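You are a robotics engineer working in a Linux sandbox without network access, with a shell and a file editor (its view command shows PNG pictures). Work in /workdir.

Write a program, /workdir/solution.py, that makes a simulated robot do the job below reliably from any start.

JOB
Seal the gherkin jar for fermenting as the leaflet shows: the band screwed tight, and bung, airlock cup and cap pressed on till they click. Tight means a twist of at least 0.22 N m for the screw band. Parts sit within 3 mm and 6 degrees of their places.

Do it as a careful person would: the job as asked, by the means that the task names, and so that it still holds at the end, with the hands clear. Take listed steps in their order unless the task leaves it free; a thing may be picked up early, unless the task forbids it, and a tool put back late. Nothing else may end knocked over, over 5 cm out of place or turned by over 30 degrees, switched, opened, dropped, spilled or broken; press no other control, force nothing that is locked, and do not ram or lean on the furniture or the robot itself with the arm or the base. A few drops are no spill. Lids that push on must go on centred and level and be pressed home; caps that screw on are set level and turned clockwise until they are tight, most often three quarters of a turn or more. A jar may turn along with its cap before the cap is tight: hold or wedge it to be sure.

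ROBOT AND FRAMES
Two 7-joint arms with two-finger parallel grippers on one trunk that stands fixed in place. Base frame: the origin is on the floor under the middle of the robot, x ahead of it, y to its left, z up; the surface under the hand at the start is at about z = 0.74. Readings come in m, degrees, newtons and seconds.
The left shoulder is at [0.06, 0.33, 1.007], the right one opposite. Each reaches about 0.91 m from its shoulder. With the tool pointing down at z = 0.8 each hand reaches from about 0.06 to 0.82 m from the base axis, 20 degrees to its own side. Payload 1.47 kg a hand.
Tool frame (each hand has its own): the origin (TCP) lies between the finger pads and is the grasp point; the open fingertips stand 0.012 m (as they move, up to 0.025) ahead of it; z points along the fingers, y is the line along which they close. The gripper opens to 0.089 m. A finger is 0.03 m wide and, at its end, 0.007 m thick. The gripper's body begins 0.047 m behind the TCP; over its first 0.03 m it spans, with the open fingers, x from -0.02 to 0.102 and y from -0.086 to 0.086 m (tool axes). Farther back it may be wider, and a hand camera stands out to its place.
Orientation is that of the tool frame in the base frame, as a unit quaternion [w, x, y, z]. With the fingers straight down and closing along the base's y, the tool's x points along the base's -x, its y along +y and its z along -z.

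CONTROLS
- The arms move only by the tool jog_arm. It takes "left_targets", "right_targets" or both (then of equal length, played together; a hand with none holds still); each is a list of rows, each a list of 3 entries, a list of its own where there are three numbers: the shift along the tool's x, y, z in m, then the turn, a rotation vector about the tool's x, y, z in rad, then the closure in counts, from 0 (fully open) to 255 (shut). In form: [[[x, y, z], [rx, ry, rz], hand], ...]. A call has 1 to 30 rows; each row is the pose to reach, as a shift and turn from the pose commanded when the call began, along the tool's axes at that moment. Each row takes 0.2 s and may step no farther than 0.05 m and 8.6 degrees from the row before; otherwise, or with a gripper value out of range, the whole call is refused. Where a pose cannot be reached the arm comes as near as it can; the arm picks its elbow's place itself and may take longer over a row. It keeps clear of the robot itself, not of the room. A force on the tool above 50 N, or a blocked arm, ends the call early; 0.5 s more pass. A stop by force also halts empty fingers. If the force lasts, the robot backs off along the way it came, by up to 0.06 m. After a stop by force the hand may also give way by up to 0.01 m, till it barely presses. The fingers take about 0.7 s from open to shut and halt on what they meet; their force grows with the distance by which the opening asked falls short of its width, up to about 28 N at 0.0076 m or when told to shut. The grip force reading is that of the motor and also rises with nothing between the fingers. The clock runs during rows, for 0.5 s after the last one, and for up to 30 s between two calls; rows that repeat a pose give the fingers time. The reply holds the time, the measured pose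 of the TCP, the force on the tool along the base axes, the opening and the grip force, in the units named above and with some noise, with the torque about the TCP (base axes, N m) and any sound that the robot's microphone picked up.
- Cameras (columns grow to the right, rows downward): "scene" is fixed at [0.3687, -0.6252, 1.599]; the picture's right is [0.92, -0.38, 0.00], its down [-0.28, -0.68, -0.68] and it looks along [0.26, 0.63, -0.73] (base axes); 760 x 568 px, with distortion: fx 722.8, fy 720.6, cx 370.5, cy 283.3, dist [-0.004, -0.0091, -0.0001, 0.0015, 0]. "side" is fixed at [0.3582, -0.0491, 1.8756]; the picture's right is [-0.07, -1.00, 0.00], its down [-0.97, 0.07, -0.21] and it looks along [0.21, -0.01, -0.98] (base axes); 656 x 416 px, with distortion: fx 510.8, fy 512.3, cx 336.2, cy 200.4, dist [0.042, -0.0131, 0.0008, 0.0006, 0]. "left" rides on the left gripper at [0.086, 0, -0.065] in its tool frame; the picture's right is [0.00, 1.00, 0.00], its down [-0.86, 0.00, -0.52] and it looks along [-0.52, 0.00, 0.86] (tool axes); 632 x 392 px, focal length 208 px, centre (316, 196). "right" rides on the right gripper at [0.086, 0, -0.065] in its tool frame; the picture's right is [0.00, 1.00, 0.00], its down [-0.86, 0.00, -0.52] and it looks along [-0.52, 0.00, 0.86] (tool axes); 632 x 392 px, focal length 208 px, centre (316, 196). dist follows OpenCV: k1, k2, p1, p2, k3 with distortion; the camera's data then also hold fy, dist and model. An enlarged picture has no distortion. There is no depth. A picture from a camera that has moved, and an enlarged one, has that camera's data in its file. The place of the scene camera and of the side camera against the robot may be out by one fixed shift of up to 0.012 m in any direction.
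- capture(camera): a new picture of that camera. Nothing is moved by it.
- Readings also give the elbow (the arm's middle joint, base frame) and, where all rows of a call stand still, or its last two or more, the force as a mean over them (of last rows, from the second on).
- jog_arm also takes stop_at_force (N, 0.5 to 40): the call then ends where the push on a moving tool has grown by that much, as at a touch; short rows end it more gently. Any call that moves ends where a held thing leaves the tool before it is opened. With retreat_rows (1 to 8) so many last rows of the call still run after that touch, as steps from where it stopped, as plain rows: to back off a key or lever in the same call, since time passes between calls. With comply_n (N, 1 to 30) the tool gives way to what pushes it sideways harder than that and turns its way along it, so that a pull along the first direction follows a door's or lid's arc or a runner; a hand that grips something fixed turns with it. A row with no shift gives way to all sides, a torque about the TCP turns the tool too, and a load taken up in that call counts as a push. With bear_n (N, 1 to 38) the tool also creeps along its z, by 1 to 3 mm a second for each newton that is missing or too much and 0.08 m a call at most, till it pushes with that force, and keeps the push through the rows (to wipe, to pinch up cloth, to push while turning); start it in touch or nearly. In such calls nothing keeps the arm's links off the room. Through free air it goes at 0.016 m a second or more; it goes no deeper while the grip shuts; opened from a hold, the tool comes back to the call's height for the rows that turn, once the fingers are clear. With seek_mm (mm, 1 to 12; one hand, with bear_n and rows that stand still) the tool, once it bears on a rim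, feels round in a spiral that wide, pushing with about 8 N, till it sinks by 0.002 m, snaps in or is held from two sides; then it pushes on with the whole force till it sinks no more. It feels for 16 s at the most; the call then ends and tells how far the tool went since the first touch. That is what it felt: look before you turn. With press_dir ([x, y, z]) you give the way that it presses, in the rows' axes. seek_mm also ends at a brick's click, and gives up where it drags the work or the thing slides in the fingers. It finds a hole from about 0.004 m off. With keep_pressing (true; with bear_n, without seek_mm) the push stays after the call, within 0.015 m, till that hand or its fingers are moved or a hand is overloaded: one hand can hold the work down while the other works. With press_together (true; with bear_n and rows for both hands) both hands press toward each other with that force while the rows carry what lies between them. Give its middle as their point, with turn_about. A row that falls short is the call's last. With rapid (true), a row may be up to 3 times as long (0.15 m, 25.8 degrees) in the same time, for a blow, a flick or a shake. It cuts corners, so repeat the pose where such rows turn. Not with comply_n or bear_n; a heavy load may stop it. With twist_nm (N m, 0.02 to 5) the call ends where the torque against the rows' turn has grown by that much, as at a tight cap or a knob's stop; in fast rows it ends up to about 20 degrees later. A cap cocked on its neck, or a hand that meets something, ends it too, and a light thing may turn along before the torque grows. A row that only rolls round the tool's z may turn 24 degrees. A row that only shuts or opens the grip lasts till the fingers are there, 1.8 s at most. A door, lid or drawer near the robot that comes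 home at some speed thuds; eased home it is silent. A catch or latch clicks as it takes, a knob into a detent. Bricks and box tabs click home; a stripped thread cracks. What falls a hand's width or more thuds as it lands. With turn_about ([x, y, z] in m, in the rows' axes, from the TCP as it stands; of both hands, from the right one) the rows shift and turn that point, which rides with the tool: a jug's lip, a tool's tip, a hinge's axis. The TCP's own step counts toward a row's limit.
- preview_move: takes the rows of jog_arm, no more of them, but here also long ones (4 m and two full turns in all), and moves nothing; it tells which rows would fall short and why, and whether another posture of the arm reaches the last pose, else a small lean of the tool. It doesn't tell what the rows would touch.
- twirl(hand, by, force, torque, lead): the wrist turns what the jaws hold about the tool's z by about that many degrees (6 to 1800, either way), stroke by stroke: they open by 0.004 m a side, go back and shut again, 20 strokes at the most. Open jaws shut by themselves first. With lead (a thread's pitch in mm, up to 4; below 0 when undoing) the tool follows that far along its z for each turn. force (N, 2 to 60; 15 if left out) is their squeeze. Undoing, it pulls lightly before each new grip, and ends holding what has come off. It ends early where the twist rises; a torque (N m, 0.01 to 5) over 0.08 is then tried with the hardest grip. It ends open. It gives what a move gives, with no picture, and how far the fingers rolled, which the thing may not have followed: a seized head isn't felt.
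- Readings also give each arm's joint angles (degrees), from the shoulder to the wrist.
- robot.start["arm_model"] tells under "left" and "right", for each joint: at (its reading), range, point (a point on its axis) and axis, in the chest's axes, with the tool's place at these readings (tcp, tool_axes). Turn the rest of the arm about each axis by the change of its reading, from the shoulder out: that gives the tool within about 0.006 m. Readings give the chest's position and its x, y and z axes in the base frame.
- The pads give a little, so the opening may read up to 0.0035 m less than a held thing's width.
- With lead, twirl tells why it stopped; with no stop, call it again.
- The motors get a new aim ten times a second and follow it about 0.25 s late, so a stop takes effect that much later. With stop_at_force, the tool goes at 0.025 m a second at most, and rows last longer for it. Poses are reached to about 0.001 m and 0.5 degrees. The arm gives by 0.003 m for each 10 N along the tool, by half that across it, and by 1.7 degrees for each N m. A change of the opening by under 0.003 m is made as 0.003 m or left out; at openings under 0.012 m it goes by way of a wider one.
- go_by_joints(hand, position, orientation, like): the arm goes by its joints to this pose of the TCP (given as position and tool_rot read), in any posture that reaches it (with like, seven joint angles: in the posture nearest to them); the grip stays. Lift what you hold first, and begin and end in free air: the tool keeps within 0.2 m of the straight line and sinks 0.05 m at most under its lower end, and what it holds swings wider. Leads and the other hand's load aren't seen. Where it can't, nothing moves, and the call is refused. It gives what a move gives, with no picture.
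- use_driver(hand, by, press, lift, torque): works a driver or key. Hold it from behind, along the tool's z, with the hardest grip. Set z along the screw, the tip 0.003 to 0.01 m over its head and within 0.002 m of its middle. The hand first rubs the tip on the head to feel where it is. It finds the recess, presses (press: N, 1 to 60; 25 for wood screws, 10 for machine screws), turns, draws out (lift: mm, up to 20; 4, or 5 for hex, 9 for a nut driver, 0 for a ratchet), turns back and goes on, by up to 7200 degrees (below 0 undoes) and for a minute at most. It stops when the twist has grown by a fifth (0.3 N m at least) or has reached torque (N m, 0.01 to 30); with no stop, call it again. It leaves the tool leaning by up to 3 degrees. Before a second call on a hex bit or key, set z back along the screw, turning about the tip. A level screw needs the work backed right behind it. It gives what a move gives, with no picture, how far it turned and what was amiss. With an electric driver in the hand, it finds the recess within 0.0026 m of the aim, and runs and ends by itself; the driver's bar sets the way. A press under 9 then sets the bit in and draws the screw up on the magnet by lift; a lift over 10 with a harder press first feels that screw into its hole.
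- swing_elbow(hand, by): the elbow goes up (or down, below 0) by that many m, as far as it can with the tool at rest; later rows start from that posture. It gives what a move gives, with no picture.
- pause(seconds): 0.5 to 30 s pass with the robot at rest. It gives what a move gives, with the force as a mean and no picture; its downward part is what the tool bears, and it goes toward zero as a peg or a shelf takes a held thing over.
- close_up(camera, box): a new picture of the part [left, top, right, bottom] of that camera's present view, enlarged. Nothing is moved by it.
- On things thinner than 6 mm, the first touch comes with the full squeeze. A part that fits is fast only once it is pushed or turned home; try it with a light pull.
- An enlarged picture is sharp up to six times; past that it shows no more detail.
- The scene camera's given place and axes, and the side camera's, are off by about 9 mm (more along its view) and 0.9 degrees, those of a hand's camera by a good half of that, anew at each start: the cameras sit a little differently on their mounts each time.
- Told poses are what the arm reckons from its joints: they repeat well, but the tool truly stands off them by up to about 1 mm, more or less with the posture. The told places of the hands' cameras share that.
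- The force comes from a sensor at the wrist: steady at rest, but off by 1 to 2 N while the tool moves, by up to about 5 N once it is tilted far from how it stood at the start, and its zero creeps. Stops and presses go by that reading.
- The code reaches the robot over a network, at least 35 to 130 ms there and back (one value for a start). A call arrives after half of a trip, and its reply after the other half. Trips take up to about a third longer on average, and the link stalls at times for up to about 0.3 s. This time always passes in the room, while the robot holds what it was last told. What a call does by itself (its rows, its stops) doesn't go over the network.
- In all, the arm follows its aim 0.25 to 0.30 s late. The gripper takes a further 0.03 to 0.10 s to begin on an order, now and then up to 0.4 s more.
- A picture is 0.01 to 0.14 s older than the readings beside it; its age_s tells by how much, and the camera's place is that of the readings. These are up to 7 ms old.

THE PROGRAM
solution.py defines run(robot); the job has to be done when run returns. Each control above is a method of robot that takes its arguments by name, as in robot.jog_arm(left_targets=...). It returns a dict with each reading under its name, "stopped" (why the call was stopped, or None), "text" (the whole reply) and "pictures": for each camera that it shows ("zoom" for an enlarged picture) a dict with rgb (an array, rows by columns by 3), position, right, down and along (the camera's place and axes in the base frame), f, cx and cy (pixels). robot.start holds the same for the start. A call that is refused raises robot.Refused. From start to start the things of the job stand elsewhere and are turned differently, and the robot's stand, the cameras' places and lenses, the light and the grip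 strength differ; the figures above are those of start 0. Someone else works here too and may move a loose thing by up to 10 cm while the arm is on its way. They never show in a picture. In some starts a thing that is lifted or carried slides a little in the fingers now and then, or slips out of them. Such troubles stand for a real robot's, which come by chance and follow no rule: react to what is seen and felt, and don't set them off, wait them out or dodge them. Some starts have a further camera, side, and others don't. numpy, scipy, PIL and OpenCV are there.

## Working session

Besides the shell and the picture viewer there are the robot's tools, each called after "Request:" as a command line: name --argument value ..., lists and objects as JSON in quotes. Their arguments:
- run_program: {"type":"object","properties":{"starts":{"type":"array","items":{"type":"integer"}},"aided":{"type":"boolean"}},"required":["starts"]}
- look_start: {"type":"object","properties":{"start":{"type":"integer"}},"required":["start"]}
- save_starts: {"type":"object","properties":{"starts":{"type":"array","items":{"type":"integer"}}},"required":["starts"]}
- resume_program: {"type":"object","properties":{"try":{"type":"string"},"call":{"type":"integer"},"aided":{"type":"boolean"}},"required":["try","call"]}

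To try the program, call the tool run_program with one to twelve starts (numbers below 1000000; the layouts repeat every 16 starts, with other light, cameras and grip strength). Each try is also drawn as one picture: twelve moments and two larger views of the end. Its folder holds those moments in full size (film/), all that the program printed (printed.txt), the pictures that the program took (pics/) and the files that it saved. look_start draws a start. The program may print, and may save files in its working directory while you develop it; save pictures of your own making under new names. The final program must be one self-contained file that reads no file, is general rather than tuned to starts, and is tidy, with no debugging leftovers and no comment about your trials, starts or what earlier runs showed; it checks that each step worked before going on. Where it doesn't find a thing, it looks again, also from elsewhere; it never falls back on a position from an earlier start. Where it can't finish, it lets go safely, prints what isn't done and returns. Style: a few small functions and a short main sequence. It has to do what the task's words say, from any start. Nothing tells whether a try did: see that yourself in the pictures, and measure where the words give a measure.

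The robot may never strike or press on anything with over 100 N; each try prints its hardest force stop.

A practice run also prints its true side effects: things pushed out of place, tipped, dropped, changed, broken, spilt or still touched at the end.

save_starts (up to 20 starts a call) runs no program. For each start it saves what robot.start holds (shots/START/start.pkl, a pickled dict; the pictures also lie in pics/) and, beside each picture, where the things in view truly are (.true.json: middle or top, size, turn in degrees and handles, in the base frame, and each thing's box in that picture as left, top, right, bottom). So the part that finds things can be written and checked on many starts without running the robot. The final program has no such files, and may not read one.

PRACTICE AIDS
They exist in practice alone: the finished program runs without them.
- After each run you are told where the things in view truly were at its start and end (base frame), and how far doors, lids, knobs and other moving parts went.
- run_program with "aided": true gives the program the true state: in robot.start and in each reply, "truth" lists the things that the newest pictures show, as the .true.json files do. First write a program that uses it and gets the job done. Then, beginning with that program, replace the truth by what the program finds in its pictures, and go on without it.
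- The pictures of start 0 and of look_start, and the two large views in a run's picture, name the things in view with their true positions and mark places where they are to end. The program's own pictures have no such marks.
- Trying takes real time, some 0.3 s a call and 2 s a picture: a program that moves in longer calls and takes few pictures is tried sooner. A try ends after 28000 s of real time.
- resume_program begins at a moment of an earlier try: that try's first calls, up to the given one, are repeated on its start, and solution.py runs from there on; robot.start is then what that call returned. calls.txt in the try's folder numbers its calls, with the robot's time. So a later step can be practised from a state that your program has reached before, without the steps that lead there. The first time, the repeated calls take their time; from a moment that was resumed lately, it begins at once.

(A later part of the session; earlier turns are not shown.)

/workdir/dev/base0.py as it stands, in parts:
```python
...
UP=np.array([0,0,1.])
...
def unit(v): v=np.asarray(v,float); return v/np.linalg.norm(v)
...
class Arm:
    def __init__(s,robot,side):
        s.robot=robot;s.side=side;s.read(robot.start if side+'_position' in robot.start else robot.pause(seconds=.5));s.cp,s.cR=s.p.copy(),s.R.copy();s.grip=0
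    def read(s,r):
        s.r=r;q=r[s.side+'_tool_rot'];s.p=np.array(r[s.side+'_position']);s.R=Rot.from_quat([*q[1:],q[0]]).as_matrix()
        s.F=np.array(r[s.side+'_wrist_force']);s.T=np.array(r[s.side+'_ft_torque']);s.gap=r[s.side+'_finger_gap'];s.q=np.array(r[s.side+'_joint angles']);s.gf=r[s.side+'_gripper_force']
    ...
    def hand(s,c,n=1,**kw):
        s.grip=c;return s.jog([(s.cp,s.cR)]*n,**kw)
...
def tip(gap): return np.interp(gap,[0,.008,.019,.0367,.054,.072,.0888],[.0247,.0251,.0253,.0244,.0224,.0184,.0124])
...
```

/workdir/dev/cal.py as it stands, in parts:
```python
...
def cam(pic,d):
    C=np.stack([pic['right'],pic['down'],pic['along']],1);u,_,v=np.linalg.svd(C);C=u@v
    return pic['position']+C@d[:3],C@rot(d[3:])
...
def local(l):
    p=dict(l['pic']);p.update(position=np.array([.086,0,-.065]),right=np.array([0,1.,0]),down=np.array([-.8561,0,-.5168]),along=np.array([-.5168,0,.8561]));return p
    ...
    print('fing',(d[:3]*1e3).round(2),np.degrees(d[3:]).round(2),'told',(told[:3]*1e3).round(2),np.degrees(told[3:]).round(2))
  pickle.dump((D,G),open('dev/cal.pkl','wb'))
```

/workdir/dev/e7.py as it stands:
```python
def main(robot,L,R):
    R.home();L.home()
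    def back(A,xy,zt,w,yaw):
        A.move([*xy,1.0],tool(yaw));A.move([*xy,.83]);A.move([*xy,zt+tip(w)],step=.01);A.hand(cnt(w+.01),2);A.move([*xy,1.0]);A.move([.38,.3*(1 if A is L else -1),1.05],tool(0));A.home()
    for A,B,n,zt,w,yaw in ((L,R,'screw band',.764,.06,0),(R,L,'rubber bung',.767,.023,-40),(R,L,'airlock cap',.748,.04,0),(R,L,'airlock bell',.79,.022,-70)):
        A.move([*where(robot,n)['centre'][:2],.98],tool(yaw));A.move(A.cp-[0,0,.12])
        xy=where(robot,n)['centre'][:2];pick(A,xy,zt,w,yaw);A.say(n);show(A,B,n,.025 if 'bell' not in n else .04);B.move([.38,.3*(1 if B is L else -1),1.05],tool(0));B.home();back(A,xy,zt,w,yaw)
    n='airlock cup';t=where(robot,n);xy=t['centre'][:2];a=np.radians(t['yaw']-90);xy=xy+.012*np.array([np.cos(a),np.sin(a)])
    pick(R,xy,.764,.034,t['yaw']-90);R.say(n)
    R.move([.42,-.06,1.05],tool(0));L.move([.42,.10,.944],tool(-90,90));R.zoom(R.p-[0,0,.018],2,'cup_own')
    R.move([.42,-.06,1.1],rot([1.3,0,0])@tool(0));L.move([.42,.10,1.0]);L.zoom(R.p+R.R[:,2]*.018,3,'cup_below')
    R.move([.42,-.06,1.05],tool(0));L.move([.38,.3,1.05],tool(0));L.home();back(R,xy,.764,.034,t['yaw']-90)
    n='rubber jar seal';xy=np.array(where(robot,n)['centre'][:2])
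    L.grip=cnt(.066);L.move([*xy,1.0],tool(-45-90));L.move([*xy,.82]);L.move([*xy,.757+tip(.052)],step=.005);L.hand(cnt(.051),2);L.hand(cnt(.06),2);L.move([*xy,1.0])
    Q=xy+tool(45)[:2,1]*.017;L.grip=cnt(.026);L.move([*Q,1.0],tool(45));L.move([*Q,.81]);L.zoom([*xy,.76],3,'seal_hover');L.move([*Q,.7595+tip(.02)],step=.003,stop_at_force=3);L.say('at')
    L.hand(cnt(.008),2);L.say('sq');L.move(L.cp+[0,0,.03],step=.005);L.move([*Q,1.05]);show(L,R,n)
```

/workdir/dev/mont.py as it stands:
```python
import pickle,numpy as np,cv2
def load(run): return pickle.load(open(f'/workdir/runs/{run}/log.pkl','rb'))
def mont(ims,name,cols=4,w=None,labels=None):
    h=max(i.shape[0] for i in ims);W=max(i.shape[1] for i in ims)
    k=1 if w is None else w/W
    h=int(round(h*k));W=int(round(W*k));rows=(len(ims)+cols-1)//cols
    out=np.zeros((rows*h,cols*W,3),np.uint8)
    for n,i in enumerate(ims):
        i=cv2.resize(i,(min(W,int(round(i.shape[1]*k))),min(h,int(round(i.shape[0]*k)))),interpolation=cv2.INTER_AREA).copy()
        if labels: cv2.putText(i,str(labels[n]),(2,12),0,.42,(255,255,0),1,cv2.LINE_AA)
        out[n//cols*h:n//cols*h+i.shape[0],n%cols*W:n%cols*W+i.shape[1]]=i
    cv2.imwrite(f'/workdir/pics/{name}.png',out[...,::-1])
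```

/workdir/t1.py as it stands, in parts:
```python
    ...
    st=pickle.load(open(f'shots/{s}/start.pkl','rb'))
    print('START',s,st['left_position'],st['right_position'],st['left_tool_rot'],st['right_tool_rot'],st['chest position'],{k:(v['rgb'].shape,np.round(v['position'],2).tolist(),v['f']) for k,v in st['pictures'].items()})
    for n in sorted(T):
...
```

View /workdir/pics/m.png

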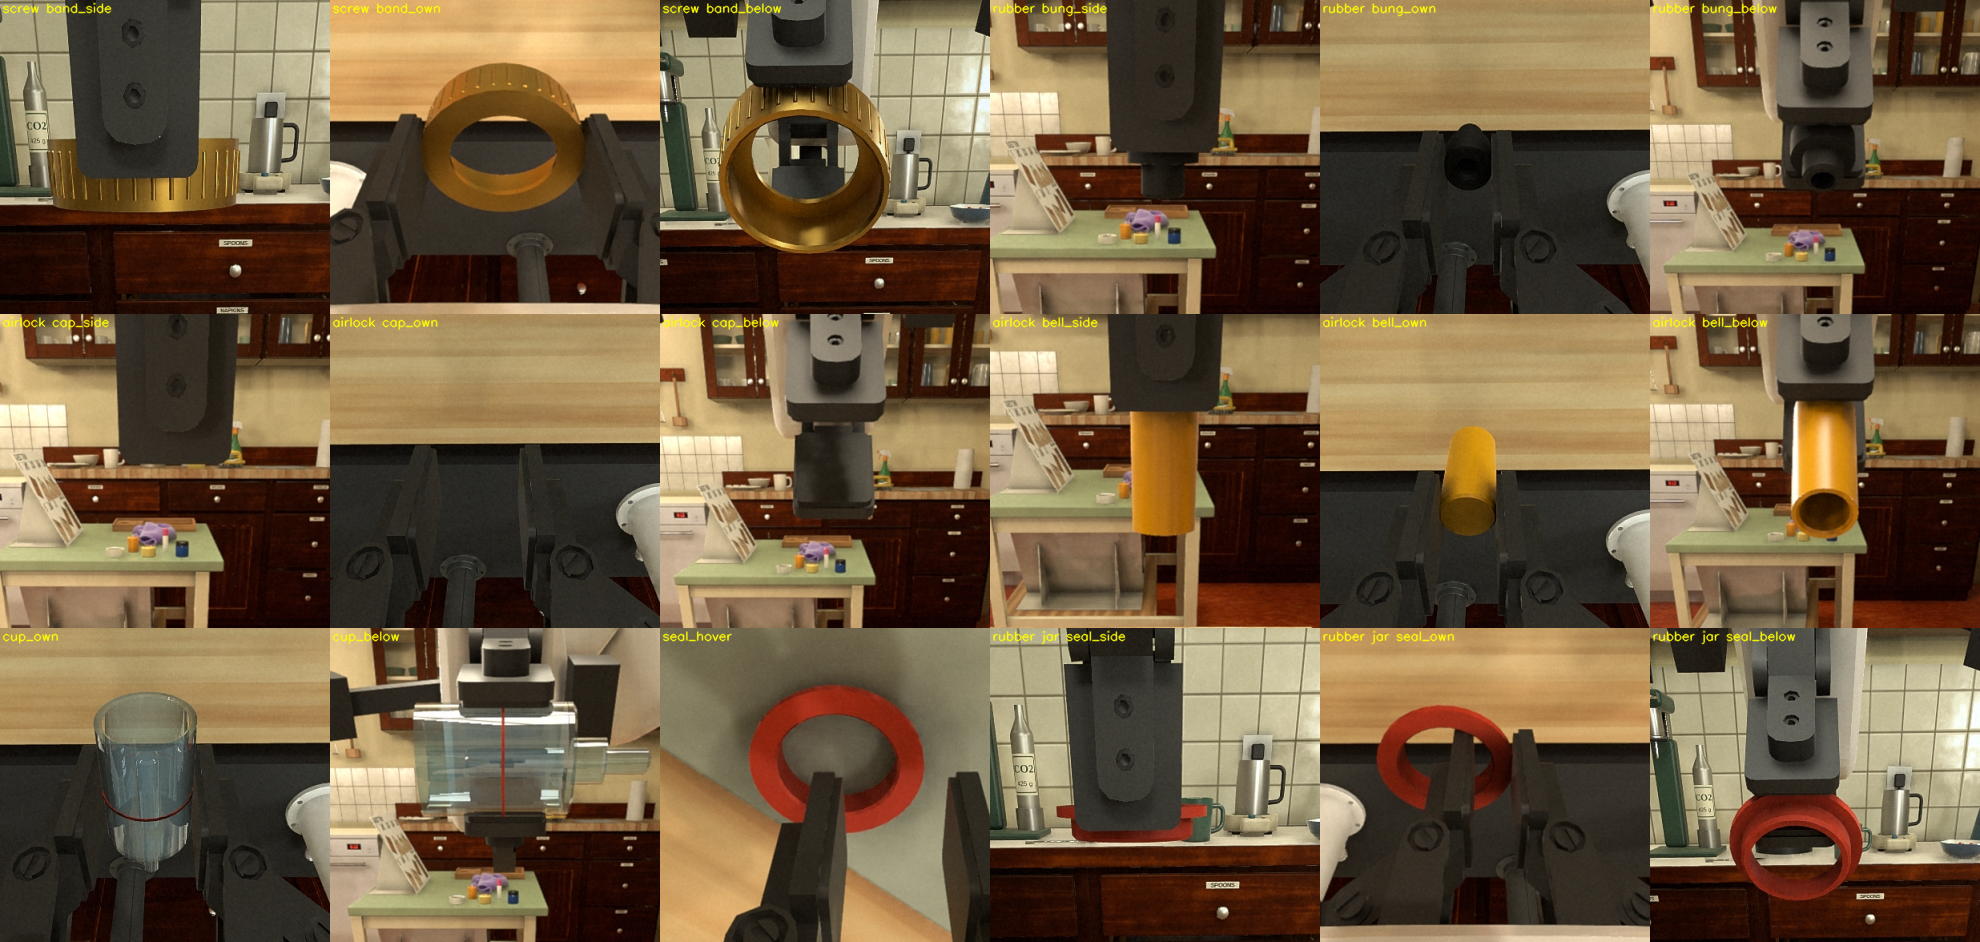

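```bash
cd /workdir; cat > dev/prof.py <<'E'
from cal import *
D,G=pickle.load(open('dev/cal.pkl','rb'))
def wcam(l):
    d=D[0 if l['side']=='left' else 1]
    o0,C0=cam(local(l),np.zeros(6));o,C=cam(local(l),d);R=cam(l['pic'],np.zeros(6))[1]@C0.T
    return l['p']+R@o,R@C
def rect(l,c,ax,W,z0,z1,k=9,step=5):
    o,C=wcam(l);u=unit(np.cross(c-o,ax));X,Z=np.meshgrid(np.arange(-W*k,W*k)/k,np.arange(z1*k,z0*k,-1)/k)
    v=(c+X[...,None]*u/1e3+Z[...,None]*ax/1e3-o)@C;p=l['pic'];m=(v[...,:2]/v[...,2:]*p['f']+[p['cx'],p['cy']]).astype(np.float32)
    im=cv2.remap(p['rgb'],m,None,cv2.INTER_CUBIC);im=(255*(im/255)**.7).astype(np.uint8)
    for x in range(-W//step*step,W,step):
        cv2.putText(im,str(x),((x+W)*k-6,10),0,.35,(0,0,255))
        for z in range(z0//step*step,z1,step): cv2.drawMarker(im,((x+W)*k,(z1-z)*k),(0,255,255),0,5)
    for z in range(z0//step*step,z1,step): cv2.putText(im,str(z),(0,(z1-z)*k+4),0,.35,(0,0,255))
    print(l['tag'],'cam height',round((o-c)@ax*1e3),'dist',round(np.linalg.norm(o-c)*1e3));return im
A={l['tag']:l for r in ('005_start5','006_start5','009_start5') for l in load(r)}
def held(tag,zt,w,dy=0):
    l=A[tag];s='left' if l['side']=='right' else 'right';return l,np.array(l['r'][s+'_position'])-[0,-dy,tip(w)+zt],UP
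ims=[rect(*held('pickle weight_side',.0165,.014),33,-5,27),rect(*held('rubber jar seal_side',.005,.015,.018),33,-5,27),rect(A['holed jar lid_left'],np.array([.586,-.014,.898]),UP,33,-5,27),rect(*held('screw band_side',.01,.06),33,-5,27),rect(*held('rubber bung_side',.013,.02),33,-5,27)]
l=A['cup_below'];q=l['r']['right_tool_rot'];R=Rot.from_quat([*q[1:],q[0]]).as_matrix()
cup=rect(l,np.array(l['r']['right_position'])+R@[-.053,0,.0178],R[:,0],28,-5,90,8)
jar=rect([l for l in load('005_start5') if l['tag']=='pickle weight_left'][0],np.array([.585,-.015,.754]),UP,55,85,160,8)
mont(ims,'m',3);mont([cup,jar],'m2',2)
E
python dev/prof.py
```

```text
pickle weight_side cam height 22 dist 220
rubber jar seal_side cam height 17 dist 232
holed jar lid_left cam height 39 dist 207
screw band_side cam height 18 dist 214
rubber bung_side cam height 18 dist 218
cup_below cam height 54 dist 227
pickle weight_left cam height 177 dist 272
```

View /workdir/pics/m.png

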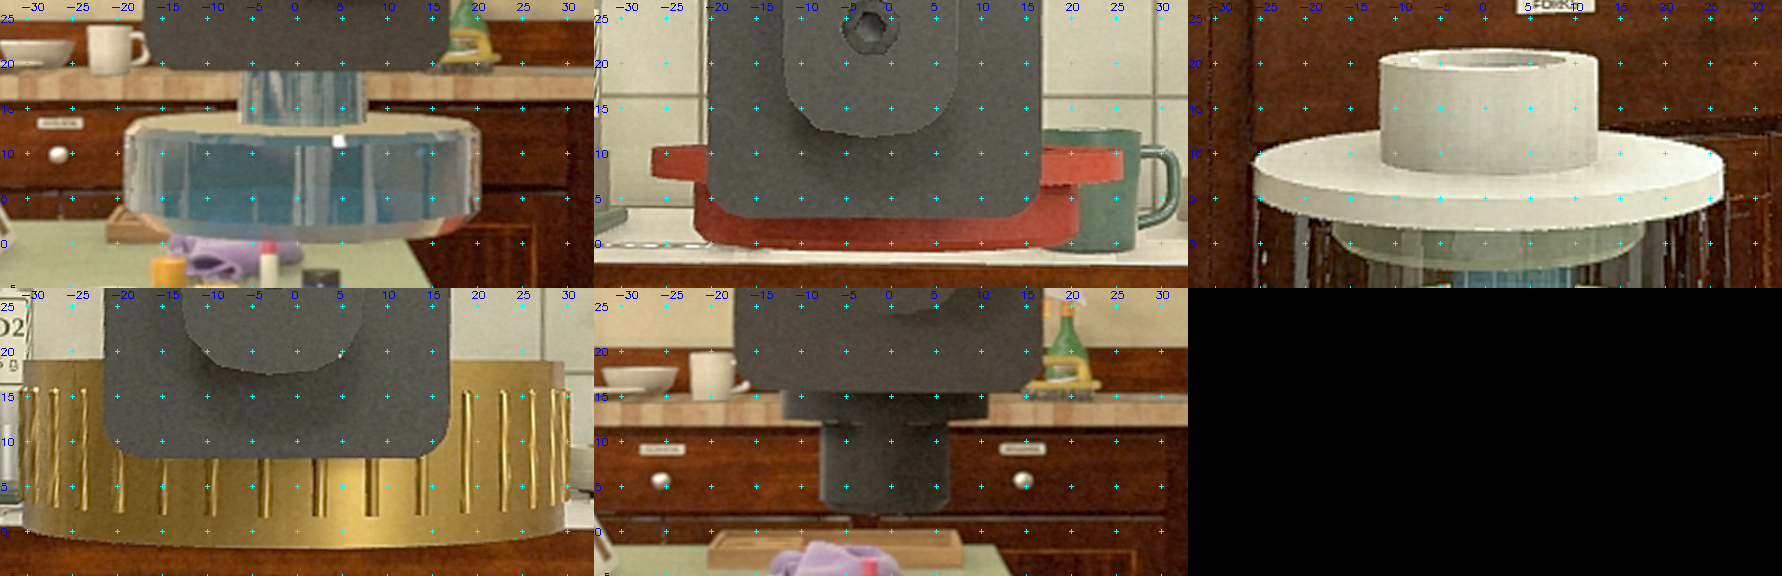

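View /workdir/pics/m2.png

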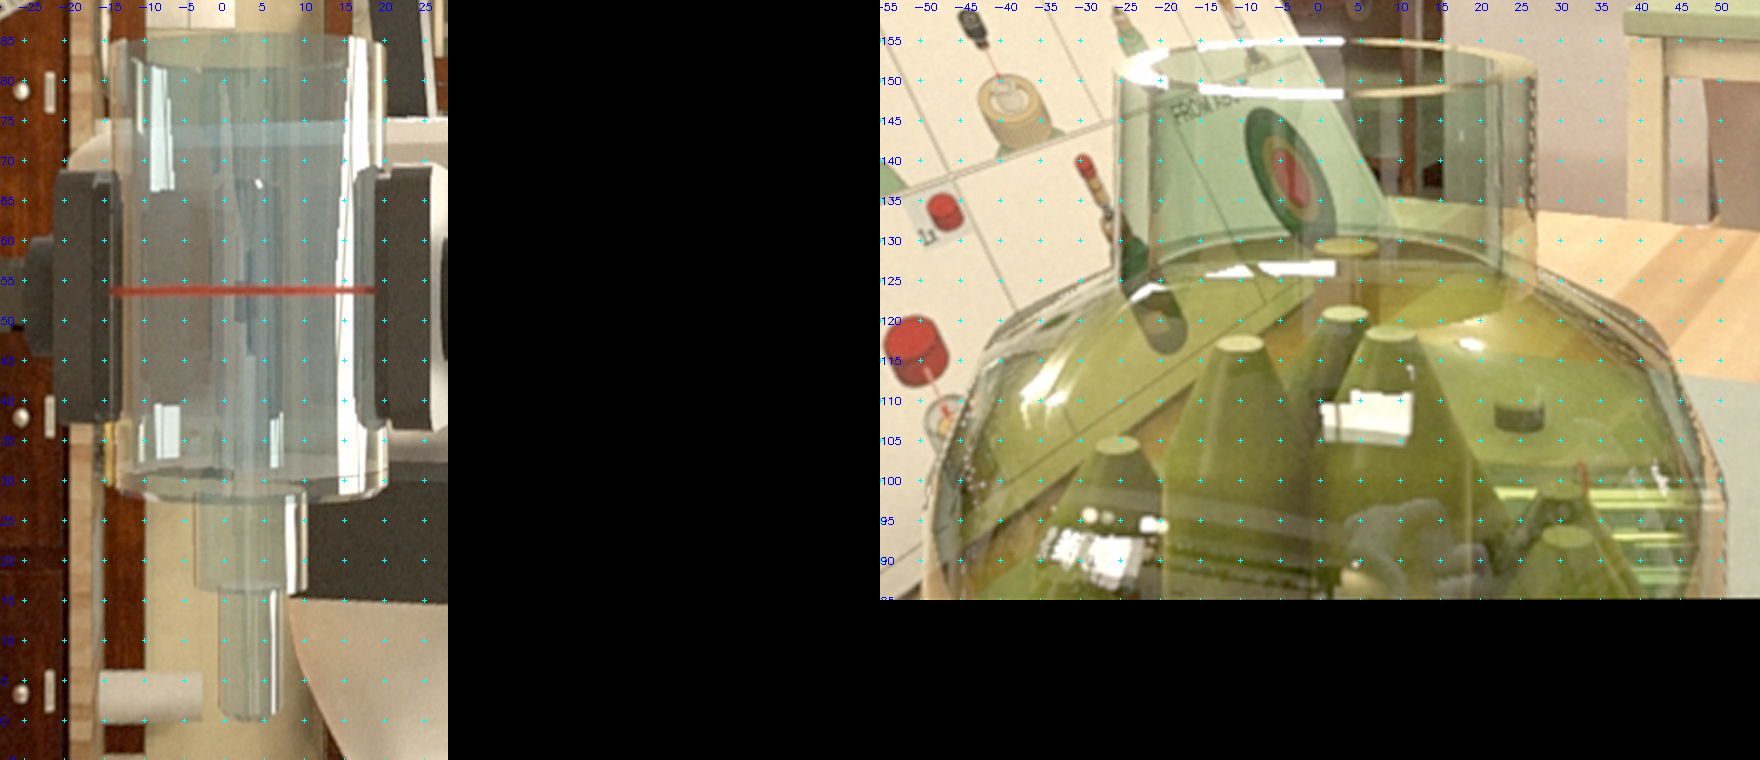

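```bash
mkdir -p /workdir/src && cd /workdir && cat > src/a_base.py <<'E'
"""Seal the gherkin jar: weight, seal, lid, band, bung, airlock cup, bell and cap, in that order.

Lengths are in metres unless a table says mm. A pose is a 4 x 4 matrix. Every part is round: its
frame has the origin in the middle of its underside and z along its axis, upward once fitted.
"""
from dataclasses import dataclass
from functools import cached_property, lru_cache
from itertools import product

import cv2
import numpy as np
from scipy import ndimage
from scipy.spatial import cKDTree
from scipy.spatial.transform import Rotation

MM = 0.001
DEG = np.pi / 180
X, Y, Z = np.eye(3)
TABLE, BOARD = 0.740, 0.754

# Half cross-sections: (radius, height) in mm, counter-clockwise round the material.
PROFILES = {
    "jar": [(0, 0), (46, 0), (49, 4), (49, 95), (42, 115), (26, 125), (26, 150), (22, 150), (22, 124), (0, 124)],
    "weight": [(0, 0), (18, 0), (19.5, 1.5), (19.5, 10), (18.5, 11), (7, 11), (7, 22), (6, 23), (0, 23)],
    "seal": [(17.5, 0), (20.3, 0), (21.3, 1), (21.3, 6), (26, 6), (26, 10), (18.5, 10), (17.5, 9)],
    "lid": [(12, 0), (16.8, 0), (16.8, 6), (26, 6), (26, 9), (12, 9), (12, 20), (8.5, 20), (7.5, 19), (7.5, 6), (12, 6)],
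    "band": [(27, 0), (30, 0), (30, 18), (19.5, 18), (19.5, 14), (27, 14)],
    "bung": [(4.2, 0), (7.1, 0), (7.1, 10), (11.5, 10), (11.5, 20), (5.2, 20), (4.2, 19)],
    "cup": [(0, 0), (4, 0), (4, 16), (7, 16), (7, 28), (17, 28), (17, 52.6), (17.3, 52.6), (17.3, 53.4), (17, 53.4), (17, 82), (15, 82), (15, 31), (0, 31)],
    "bell": [(8.5, 0), (11, 0), (11, 45), (10, 46), (0, 46), (0, 43), (8.5, 43)],
    "cap": [(17.5, 0), (20, 0), (20, 13), (19, 14), (0, 14), (0, 11), (17.5, 11)],
}


# ---------------------------------------------------------------- geometry

def norm(v):
    return np.linalg.norm(v, axis=-1)


def unit(v):
    return np.asarray(v) / (norm(v)[..., None] + 1e-12)


def angle(a, b):
    return np.arccos(np.clip(a @ b, -1, 1))


def shift(v):
    pose = np.eye(4)
    pose[:3, 3] = v
    return pose


def turn(vector, about=(0, 0, 0)):
    pose = np.eye(4)
    pose[:3, :3] = cv2.Rodrigues(np.asarray(vector, float))[0]
    pose[:3, 3] = about - pose[:3, :3] @ about
    return pose


def turn_vector(pose):
    return Rotation.from_matrix(pose[:3, :3]).as_rotvec()


def swing(a, b):
    """The shortest turn that takes direction a to direction b."""
    across = np.cross(a, b)
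    return angle(a, b) * (unit(across) if norm(across) > 1e-9 else X)


def inverse(pose):
    return np.linalg.inv(pose)


def apply(pose, points):
    return np.asarray(points) @ pose[:3, :3].T + pose[:3, 3]


def origin(pose):
    return pose[..., :3, 3]


def axis(pose):
    return pose[..., :3, 2]


def lattice(xs, ys, zs):
    return np.stack(np.meshgrid(xs, ys, zs, indexing="ij"), -1).reshape(-1, 3)


def span(reach, step):
    return np.arange(-round(reach / step), round(reach / step) + 1) * step


def size(name):
    """Radius and height of a part."""
    return np.max(PROFILES[name], 0) * MM


def middle(name, pose):
    return apply(pose, Z * size(name)[1] / 2)


def fingertip(gap):
    """How far the fingertips stand ahead of the TCP at this opening."""
    return np.interp(gap / MM, [0, 8, 17, 37, 47, 58, 72, 81, 89], [24.8, 25.2, 25.4, 24.5, 23.4, 21.6, 18.3, 15.4, 12]) * MM


E
cat > src/b_vision.py <<'E'
# ---------------------------------------------------------------- fitting outlines to pictures

CAMERA_MOUNT = shift([0.086, 0, -0.065]) @ turn(-31.12 * DEG * Y) @ turn(90 * DEG * Z)
FOCAL, FRAME = 207.7, np.array([632, 392])
DIRECTIONS = 12


class View:
    """A hand camera's picture, with the poses of that camera and its hand."""

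    def __init__(self, picture, hand, mount, gap):
        self.rgb = picture["rgb"].astype(np.float32)
        self.f, self.centre = picture["f"], np.array([picture["cx"], picture["cy"]])
        self.hand, self.pose, self.gap = hand, hand @ mount, gap

    def project(self, points):
        v = (points - origin(self.pose)) @ self.pose[:3, :3]
        return v[..., :2] / np.maximum(v[..., 2:], 0.005) * self.f + self.centre

    def scale(self, point):
        """Pixels per metre at that point."""
        return self.f / max((point - origin(self.pose)) @ axis(self.pose), 0.02)

    def shows(self, points):
        """Which points lie in the picture and not behind the hand."""
        uv = self.project(points)
        seen = np.all((uv > 2) & (uv < FRAME - 3), -1)
        eye, local = apply(inverse(self.hand), origin(self.pose)), apply(inverse(self.hand), points)
        for low, high in hand_boxes(self.gap)[:7]:
            a, b = (low - eye) / (local - eye + 1e-12), (high - eye) / (local - eye + 1e-12)
            enter, leave = np.minimum(a, b).max(-1), np.maximum(a, b).min(-1)
            seen &= (enter > leave) | (enter > 1) | (leave < 0)
        return seen

    @cached_property
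    def edges(self):
        """Edge points to a fraction of a pixel, their normals' angles and their strengths (0 to 1)."""
        gx, gy = (ndimage.gaussian_filter(self.rgb, (1.1, 1.1, 0), order) for order in ((0, 1, 0), (1, 0, 0)))
        a, b = (gx * gx - gy * gy).sum(2), 2 * (gx * gy).sum(2)
        power = np.sqrt(np.hypot(a, b))
        floor = max(1.5, 2.5 * np.percentile(power, 35))
        v, u = np.nonzero(power > floor)
        normal, here = np.arctan2(b[v, u], a[v, u]) / 2, power[v, u]
        du, dv = np.cos(normal), np.sin(normal)
        before, after = (ndimage.map_coordinates(power, [v + k * dv, u + k * du], order=1) for k in (-1, 1))
        ridge = (here > before) & (here > after)
        step = 0.5 * (before - after) / np.minimum(before - 2 * here + after, -1e-6)
        return np.c_[u + step * du, v + step * dv][ridge], normal[ridge], np.minimum(here[ridge] / (2.5 * floor), 1)

    @cached_property
    def edge_tree(self):
        uv, normal, strength = self.edges
        return cKDTree(edge_keys(uv, normal, strength))

    def edge_maps(self, blur):
        """For each direction, a map that is near 1 within about `blur` pixels of such an edge."""
        uv, normal, strength = self.edges
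        u, v = np.clip(np.rint(uv), 0, FRAME - 1).astype(int).T
        maps = np.zeros((DIRECTIONS, *FRAME[::-1]), np.float32)
        for k, (least, worth) in product(range(DIRECTIONS), ((0.55, 0.6), (0.99, 1))):
            chosen = (np.cos(2 * (normal - k * np.pi / DIRECTIONS)) > 0.82) & (strength > least)
            empty = np.ones(FRAME[::-1], np.uint8)
            empty[v[chosen], u[chosen]] = 0
            distance = cv2.distanceTransform(empty, cv2.DIST_L2, 3)
            maps[k] = np.maximum(maps[k], worth / (1 + (np.minimum(distance, 99) / blur) ** 2))
        return maps


def edge_keys(uv, normal, strength):
    return np.c_[uv, 4 * np.cos(2 * normal), 4 * np.sin(2 * normal), 3 * (1 - strength)]


def hand_boxes(gap):
    """The hand as boxes (low and high corner) in the tool frame: fingers, ribs, links, body, camera."""
    g, t = gap / 2 / MM, fingertip(gap) / MM
    side = np.array([[(-16, g, t - 39), (16, g + 7.2, t)],
                     [(-8, g + 7, t - 50), (8, g + 13, t - 8.5)],
                     [(-12, g + 3, -85), (12, 47 + 0.9 * g, t - 56)]])
    mirrored = np.sort(side * [1, -1, 1], 1)
    rest = [[(-24, -50, -85), (26, 50, -46)], [(-40, -52, -165), (40, 52, -85)],
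            [(-60, -19, -128), (-30, 19, -84)], [(70, -14, -102), (108, 14, -62)], [(40, -6, -140), (80, 6, -95)]]
    return np.concatenate([np.stack([side, mirrored], 1).reshape(-1, 2, 3), rest]) * MM


@lru_cache(None)
def material(name):
    """The inside of a part's half cross-section, in cells of a quarter mm."""
    cells = np.zeros((604, 204), np.uint8)
    cv2.fillPoly(cells, [np.rint(np.array(PROFILES[name]) * 4).astype(np.int32) + [0, 1]], 1)
    return cv2.erode(cells, np.ones((3, 3))) > 0


def outline(name, eye, spacing):
    """Points and tangents of the rims and contours of a part that show from `eye` (part frame)."""
    corners = np.array(PROFILES[name]) * MM
    sides = np.roll(corners, -1, 0) - corners
    normals = unit(sides)[:, ::-1] * [1, -1]
    far, bearing = np.hypot(*eye[:2]), np.arctan2(eye[1], eye[0])
    points, tangents = [], []
    for (r, z), side, normal, previous in zip(corners, sides, normals, np.roll(normals, 1, 0)):
        a = np.linspace(0, 2 * np.pi, int(2 * np.pi * r / spacing), endpoint=False)
        sight = np.c_[far * np.cos(a - bearing) - r, np.full(len(a), eye[2] - z)]
        front, back = sight @ normal > 0, sight @ previous > 0
        a = a[front != back if normal @ previous > 0.74 else front | back]
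        points.append(np.c_[r * np.cos(a), r * np.sin(a), np.full(len(a), z)])
        tangents.append(np.c_[-np.sin(a), np.cos(a), 0 * a])
        grazing = (normal[0] * r - normal[1] * (eye[2] - z)) / (normal[0] * far + 1e-12)
        if abs(grazing) < 1 and normal[0] > 0:
            count = int(norm(side) * np.sqrt(1 - grazing ** 2) * far / norm(eye - Z * z) / spacing)
            steps = (np.arange(count)[:, None] + 0.5) / max(count, 1)
            for a in bearing + np.arccos(grazing) * np.array([-1, 1]):
                plane = np.array([[np.cos(a), np.sin(a), 0], Z])
                points.append(((r, z) + steps * side) @ plane)
                tangents.append(np.tile(unit(side) @ plane, (count, 1)))
    points, tangents = np.concatenate(points), np.concatenate(tangents)
    lengths = np.geomspace(0.8 * MM, np.hypot(*size(name) * [2, 1]), 60)
    rays = (points[:, None] + unit(eye - points)[:, None] * lengths[:, None]) * 4 / MM
    rows, columns = np.clip(rays[..., 2] + 1.5, 0, 603), np.minimum(norm(rays[..., :2]) + 0.5, 203)
    seen = ~material(name)[rows.astype(int), columns.astype(int)].any(1)
    return points[seen], tangents[seen]


def part_model(name, coarse=1):
    """A function that gives the part's edges that a view shows when the part has a certain pose."""
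    def model(view, pose):
        spacing = coarse * np.hypot(*size(name)) / 16
        points, tangents = outline(name, apply(inverse(pose), origin(view.pose)), spacing)
        points, tangents = apply(pose, points), tangents @ pose[:3, :3].T
        seen = view.shows(points)
        return points[seen], tangents[seen]
    return model


def drawn(view, points, tangents):
    """Where edge points fall in a view, and the angles of their normals there."""
    uv = view.project(points)
    along = view.project(points + 1e-5 * tangents) - uv
    return uv, np.arctan2(along[:, 0], -along[:, 1])


def match(view, points, tangents):
    """For each point the normal, the offset along it to the nearest like edge, and how unlike that is."""
    uv, normal = drawn(view, points, tangents)
    distance, nearest = view.edge_tree.query(edge_keys(uv, normal, np.ones(len(uv))))
    normal = np.c_[np.cos(normal), np.sin(normal)]
    offset = ((view.edges[0][nearest] - uv) * normal).sum(1)
    return normal, offset, np.sqrt(np.maximum(distance ** 2 - offset ** 2, 0))


@dataclass
class Fit:
    pose: np.ndarray
    score: float  # edge points found, less a share of those looked for
    share: float  # of the edge points looked for, the share found


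def refine(model, views, pose, free=np.eye(6), widths=(3, 2, 1.5, 1, 1, 0.7, 0.7)):
    """Pull a model onto the views' edges. `free` spans the allowed shifts and turns (base axes)."""
    for width in widths:
        normal_matrix, pull, found, count = np.diag([1e6] * 3 + [1e3] * 3), np.zeros(6), 0, 0
        for view in views:
            points, tangents = model(view, pose)
            normal, offset, unlike = match(view, points, tangents)
            uv = view.project(points)
            slope = np.stack([((view.project(points + 1e-5 * e) - uv) * normal).sum(1) for e in (X, Y, Z)], 1) / 1e-5
            slope = np.c_[slope, np.cross(points - origin(pose), slope)]
            like = 1 / (1 + (unlike / (1.5 + width)) ** 4)
            weight = like / (1 + (offset / width) ** 2) ** 1.5
            normal_matrix += slope.T * weight @ slope
            pull += slope.T @ (weight * offset)
            found, count = found + (like / (1 + (offset / 1.3) ** 4)).sum(), count + len(points)
        step = free.T @ np.linalg.solve(free @ normal_matrix @ free.T, free @ pull)
        pose = shift(step[:3]) @ turn(step[3:], origin(pose)) @ pose
    return Fit(pose, found - 0.4 * count, found / max(count, 20))


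def scan(model, views, poses, shifts, blur, keep):
    """Try each pose at each shift against the views' edges; the `keep` best poses, shifted."""
    maps = [view.edge_maps(max(blur * view.scale(origin(poses[0])), 1.5)).ravel() for view in views]
    results = []
    for pose in poses:
        total = np.zeros(len(shifts))
        for view, edge_map in zip(views, maps):
            points, tangents = model(view, pose)
            if len(points):
                uv, normal = drawn(view, points, tangents)
                slope = np.stack([view.project(points + MM * e) - uv for e in (X, Y, Z)]).astype(np.float32) / MM
                u, v = (np.clip(uv[:, k].astype(np.float32) + 0.5 + shifts.astype(np.float32) @ slope[..., k], 0, FRAME[k] - 1)
                        .astype(np.int32) for k in (0, 1))
                layer = np.rint(normal / np.pi * DIRECTIONS).astype(np.int32) % DIRECTIONS
                total += edge_map[(layer * FRAME[1] + v) * FRAME[0] + u].sum(1) - 0.4 * len(points)
        results.append((total.max(), shift(shifts[total.argmax()]) @ pose))
    return [pose for _, pose in sorted(results, key=lambda result: -result[0])[:keep]]


def fit_part(name, views, poses, shifts, keep=3, free=np.eye(6), blur=1.2 * MM):
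    starts = scan(part_model(name, 2), views, poses, shifts, blur, keep)
    return max((refine(part_model(name), views, pose, free) for pose in starts), key=lambda fit: fit.score)


E
cat > dev/lib.py <<'E'
import sys,glob,pickle,time;sys.path.insert(0,'/workdir/dev')
from mont import *
for f in sorted(glob.glob('/workdir/src/*.py')): exec(compile(open(f).read(),f,'exec'))
np.set_printoptions(precision=4,suppress=True,linewidth=170)
def overlay(view,model,pose):
    im=np.clip(view.rgb,0,255).astype(np.uint8);P,T=model(view,pose)
    if len(P):
      n,o,u=match(view,P,T)
      for q,oo,uu in zip(view.project(P),o,u): cv2.circle(im,tuple(int(v) for v in np.rint(q*16)),14,(0,255,0) if abs(oo)<1.3 and uu<2.2 else (255,0,255),-1,cv2.LINE_AA,4)
    return im
def camT(p):
    T=np.eye(4);u,_,v=np.linalg.svd(np.stack([p['right'],p['down'],p['along']],1));T[:3,:3]=u@v;T[:3,3]=p['position'];return T
def oldview(l,mount):
    H=np.eye(4);H[:3,:3]=camT(l['pic'])[:3,:3]@CAMERA_MOUNT[:3,:3].T;H[:3,3]=l['p'];return View(l['pic'],H,mount,l['gap'])
NAMES={'gherkin jar':'jar','pickle weight':'weight','rubber jar seal':'seal','holed jar lid':'lid','screw band':'band','rubber bung':'bung','airlock cup':'cup','airlock bell':'bell','airlock cap':'cap'}
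E
cat > dev/f1.py <<'E'
from lib import *
from scipy.optimize import least_squares
D,G=pickle.load(open('dev/cal.pkl','rb'))
L=[l for l in load('004_start5') if l['tag'] in NAMES]
T={t['name']:t for l in L for t in l['truth']}
M={'left':CAMERA_MOUNT@shift(D[0][:3])@turn(D[0][3:]),'right':CAMERA_MOUNT@shift(D[1][:3])@turn(D[1][3:])}
M0=dict(M);P={};ims=[]
for it in range(3):
  for side in M:
    obs=[]
    for n in NAMES:
        V=[oldview(l,M[side]) for l in L if l['tag']==n and l['side']==side];k=NAMES[n]
        if not V: continue
        p0=P.get((side,k),shift(T[n]['centre'])@(turn(-69*DEG*Z+0*Z)@turn(90*DEG*Y) if k=='cup' else np.eye(4))@shift(-Z*size(k)[1]/2))
        t=time.time();f=fit_part(k,V,[p0],lattice(*[span(.004,.001)]*3));P[side,k]=f.pose
        if it!=1:print(side,k,((middle(k,f.pose)-T[n]['centre'])*1e3).round(1),axis(f.pose).round(3),round(f.share,2),round(time.time()-t,1))
        if it==2: ims+=[overlay(v,part_model(k),f.pose)[30:362,150:482] for v in V[1::2]]
        if k in('jar','cup'): continue
        for v in V:
            g=refine(part_model(k),[v],f.pose,np.c_[v.pose[:3,:2].T,np.zeros((2,3))],(4,3,2,2,1,1,.7,.7));obs.append((k,v,v.project(middle(k,g.pose))))
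    ks=sorted({o[0] for o in obs})
    def r(x):
        out=[]
        for k,v,uv in obs:
            v.pose=v.hand@M[side]@shift(x[:3])@turn(x[3:6]);c=x[6+3*ks.index(k):][:3];out.append((v.project(c)-uv)/v.scale(c)*1e3)
        return np.ravel(out)
    s=least_squares(r,np.r_[np.zeros(6),np.ravel([middle(k,P[side,k]) for k in ks])],x_scale=1e-3);M[side]=M[side]@shift(s.x[:3])@turn(s.x[3:6])
    e=inverse(M0[side])@M[side];print(side,'rms',s.fun.std().round(2),'vs fingers',(origin(e)*1e3).round(2),(turn_vector(e)/DEG).round(2),'at tip',((apply(M[side]@inverse(M0[side]),[0,0,.02])-[0,0,.02])*1e3).round(2))
pickle.dump((M,P),open('dev/f1.pkl','wb'));mont(ims,'m',6)
E
python dev/f1.py
```

```text
left jar [ 1.4 -0.3 -1.1] [-0.001  0.005  1.   ] 0.54 0.4
left seal [ 1.2  0.1 -4.8] [-0.005 -0.011  1.   ] 0.4 0.4
left lid [ 0.9  0.2 -4.4] [0.007 0.003 1.   ] 0.43 0.4
left band [ 0.4  0.3 -4.5] [0.01  0.014 1.   ] 0.36 0.4
left rms 0.15 vs fingers [  0.71 -19.45 118.94] [  1.09   3.02 -13.44] at tip [-40.21  12.46 114.43]
right jar [ 0.1 -0.6 -1.5] [-0.005  0.001  1.   ] 0.61 0.3
right weight [-0.4 -0.2 -2.8] [0.004 0.003 1.   ] 0.61 0.3
right bung [-0.7 -0.5 -3. ] [ 0.005 -0.006  1.   ] 0.62 0.3
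right cup [ 2.1  3.7 -2. ] [ 0.346 -0.938  0.007] 0.21 0.4
right bell [-0.1 -0.1 -2.4] [0.001 0.009 1.   ] 0.74 0.3
right cap [-0.9 -0.  -3.1] [-0.005 -0.001  1.   ] 0.58 0.4
right rms 0.15 vs fingers [-1.67 -5.65 33.13] [-0.19  0.08  0.77] at tip [-12.28  -2.    31.12]
left rms 0.07 vs fingers [  1.56 -25.03 142.37] [  0.98   3.57 -16.72] at tip [-46.76  15.69 137.56]
right rms 0.09 vs fingers [ -3.09 -10.94  60.56] [-0.35  0.62 -0.95] at tip [-22.18  -1.32  57.08]
left jar [ 4.8 -3.5 -8.8] [-0.008  0.027  1.   ] 0.15 0.4
left seal [-1.9 -1.9 -7.7] [ 0.008 -0.016  1.   ] 0.12 0.4
left lid [  2.    0.9 -12.4] [0.005 0.013 1.   ] 0.16 0.3
left band [-3.7  1.3 -7.5] [0.02  0.016 1.   ] 0.09 0.3
left rms 0.05 vs fingers [  1.41 -24.48 137.95] [  0.8    3.51 -16.43] at tip [-45.37  15.38 133.18]
right jar [  9.7  -2.2 -10.2] [-0.026  0.01   1.   ] 0.19 0.4
right weight [-1.3  1.8 -4.9] [-0.004  0.041  0.999] 0.17 0.3
right bung [-0.9 -1.2 -5.3] [0.031 0.007 0.999] 0.23 0.3
right cup [-1.4 10.4 -6. ] [ 0.352 -0.936 -0.001] 0.2 0.4
right bell [ 2.2 -1.8 -5.5] [-0.005  0.014  1.   ] 0.2 0.4
right cap [ 1.8  2.7 -3.1] [0.045 0.023 0.999] 0.24 0.4
right rms 0.09 vs fingers [ -4.31 -15.37  87.47] [-0.35  0.7  -0.09] at tip [-32.03  -2.91  82.54]
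```

View /workdir/pics/m.png

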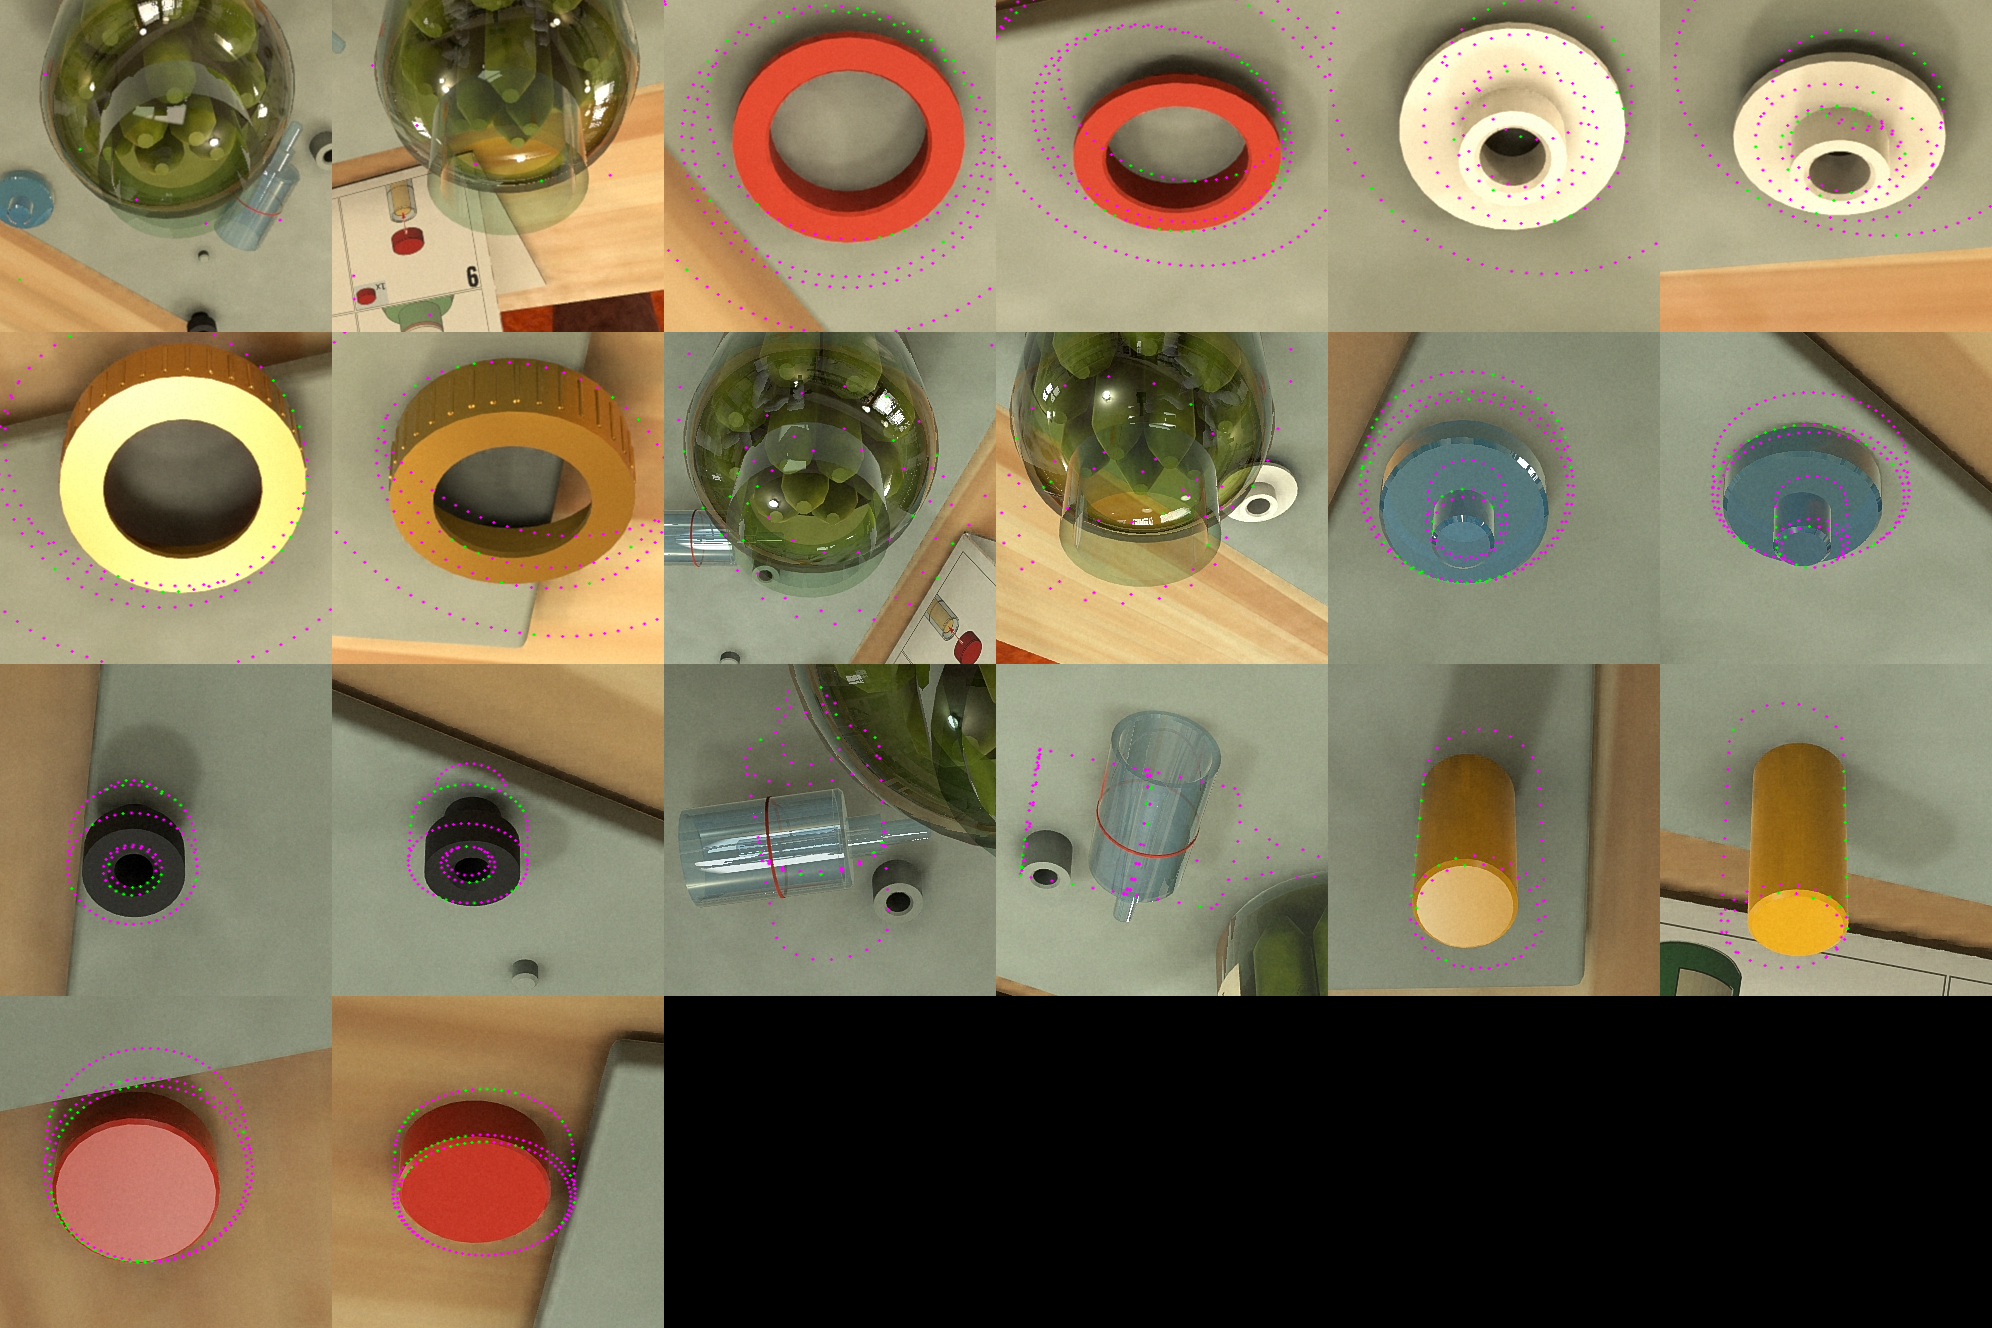

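```bash
cd /workdir && python - <<'E'
s=open('dev/f1.py').read()
s=s.replace("return np.ravel(out)","return np.r_[np.ravel(out),(x[6:]-np.ravel([[T[n]['centre'] for n in NAMES if NAMES[n]==k][0] for k in ks]))*1e3*.6]")
s=s.replace("fit_part(k,V,[p0],","fit_part(k,V,[p0] if k!='cup' or it else [turn(a*Z,middle(k,p0))@p0 for a in np.arange(0,6.28,.1)],")
open('dev/f1.py','w').write(s)
E
python dev/f1.py | tail -14
```

```text
left rms 0.33 vs fingers [  2.81 -53.45 271.43] [  -2.51   23.31 -109.22] at tip [-27.51  48.81 281.68]
right rms 0.37 vs fingers [ -6.72 -43.01 255.48] [-0.28  2.58 -5.96] at tip [-94.12   1.78 241.15]
left jar [-6.6 -8.3 -9.1] [-0.001  0.005  1.   ] 0.0 0.3
left seal [  3.3   0.6 -11.9] [0.005 0.012 1.   ] 0.05 0.3
left lid [ 4.9  0.2 -4.5] [ 0.01  -0.009  1.   ] 0.07 0.3
left band [  1.2   0.5 -10.5] [-0.003  0.028  1.   ] 0.1 0.3
left rms 0.63 vs fingers [  3.67 -57.11 285.37] [  -5.2    25.82 -141.6 ] at tip [-18.62  33.4  302.45]
right jar [-0.9 -3.6 -6.6] [-0.006  0.001  1.   ] 0.0 0.3
right weight [ 2.5  5.8 -6.6] [-0.002  0.01   1.   ] 0.09 0.3
right bung [  2.3  -1.6 -10.5] [0.017 0.017 1.   ] 0.06 0.3
right cup [-1.   6.6 -6.2] [-0.932 -0.363 -0.008] 0.03 0.3
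right bell [-1.1 -5.5 -9.8] [0.014 0.027 1.   ] 0.12 0.3
right cap [-0.7 -2.6 -0.3] [-0.035 -0.057  0.998] 0.06 0.3
right rms 0.71 vs fingers [ -7.01 -45.94 272.59] [-1.69  1.    6.85] at tip [-101.61   -9.53  255.64]
```

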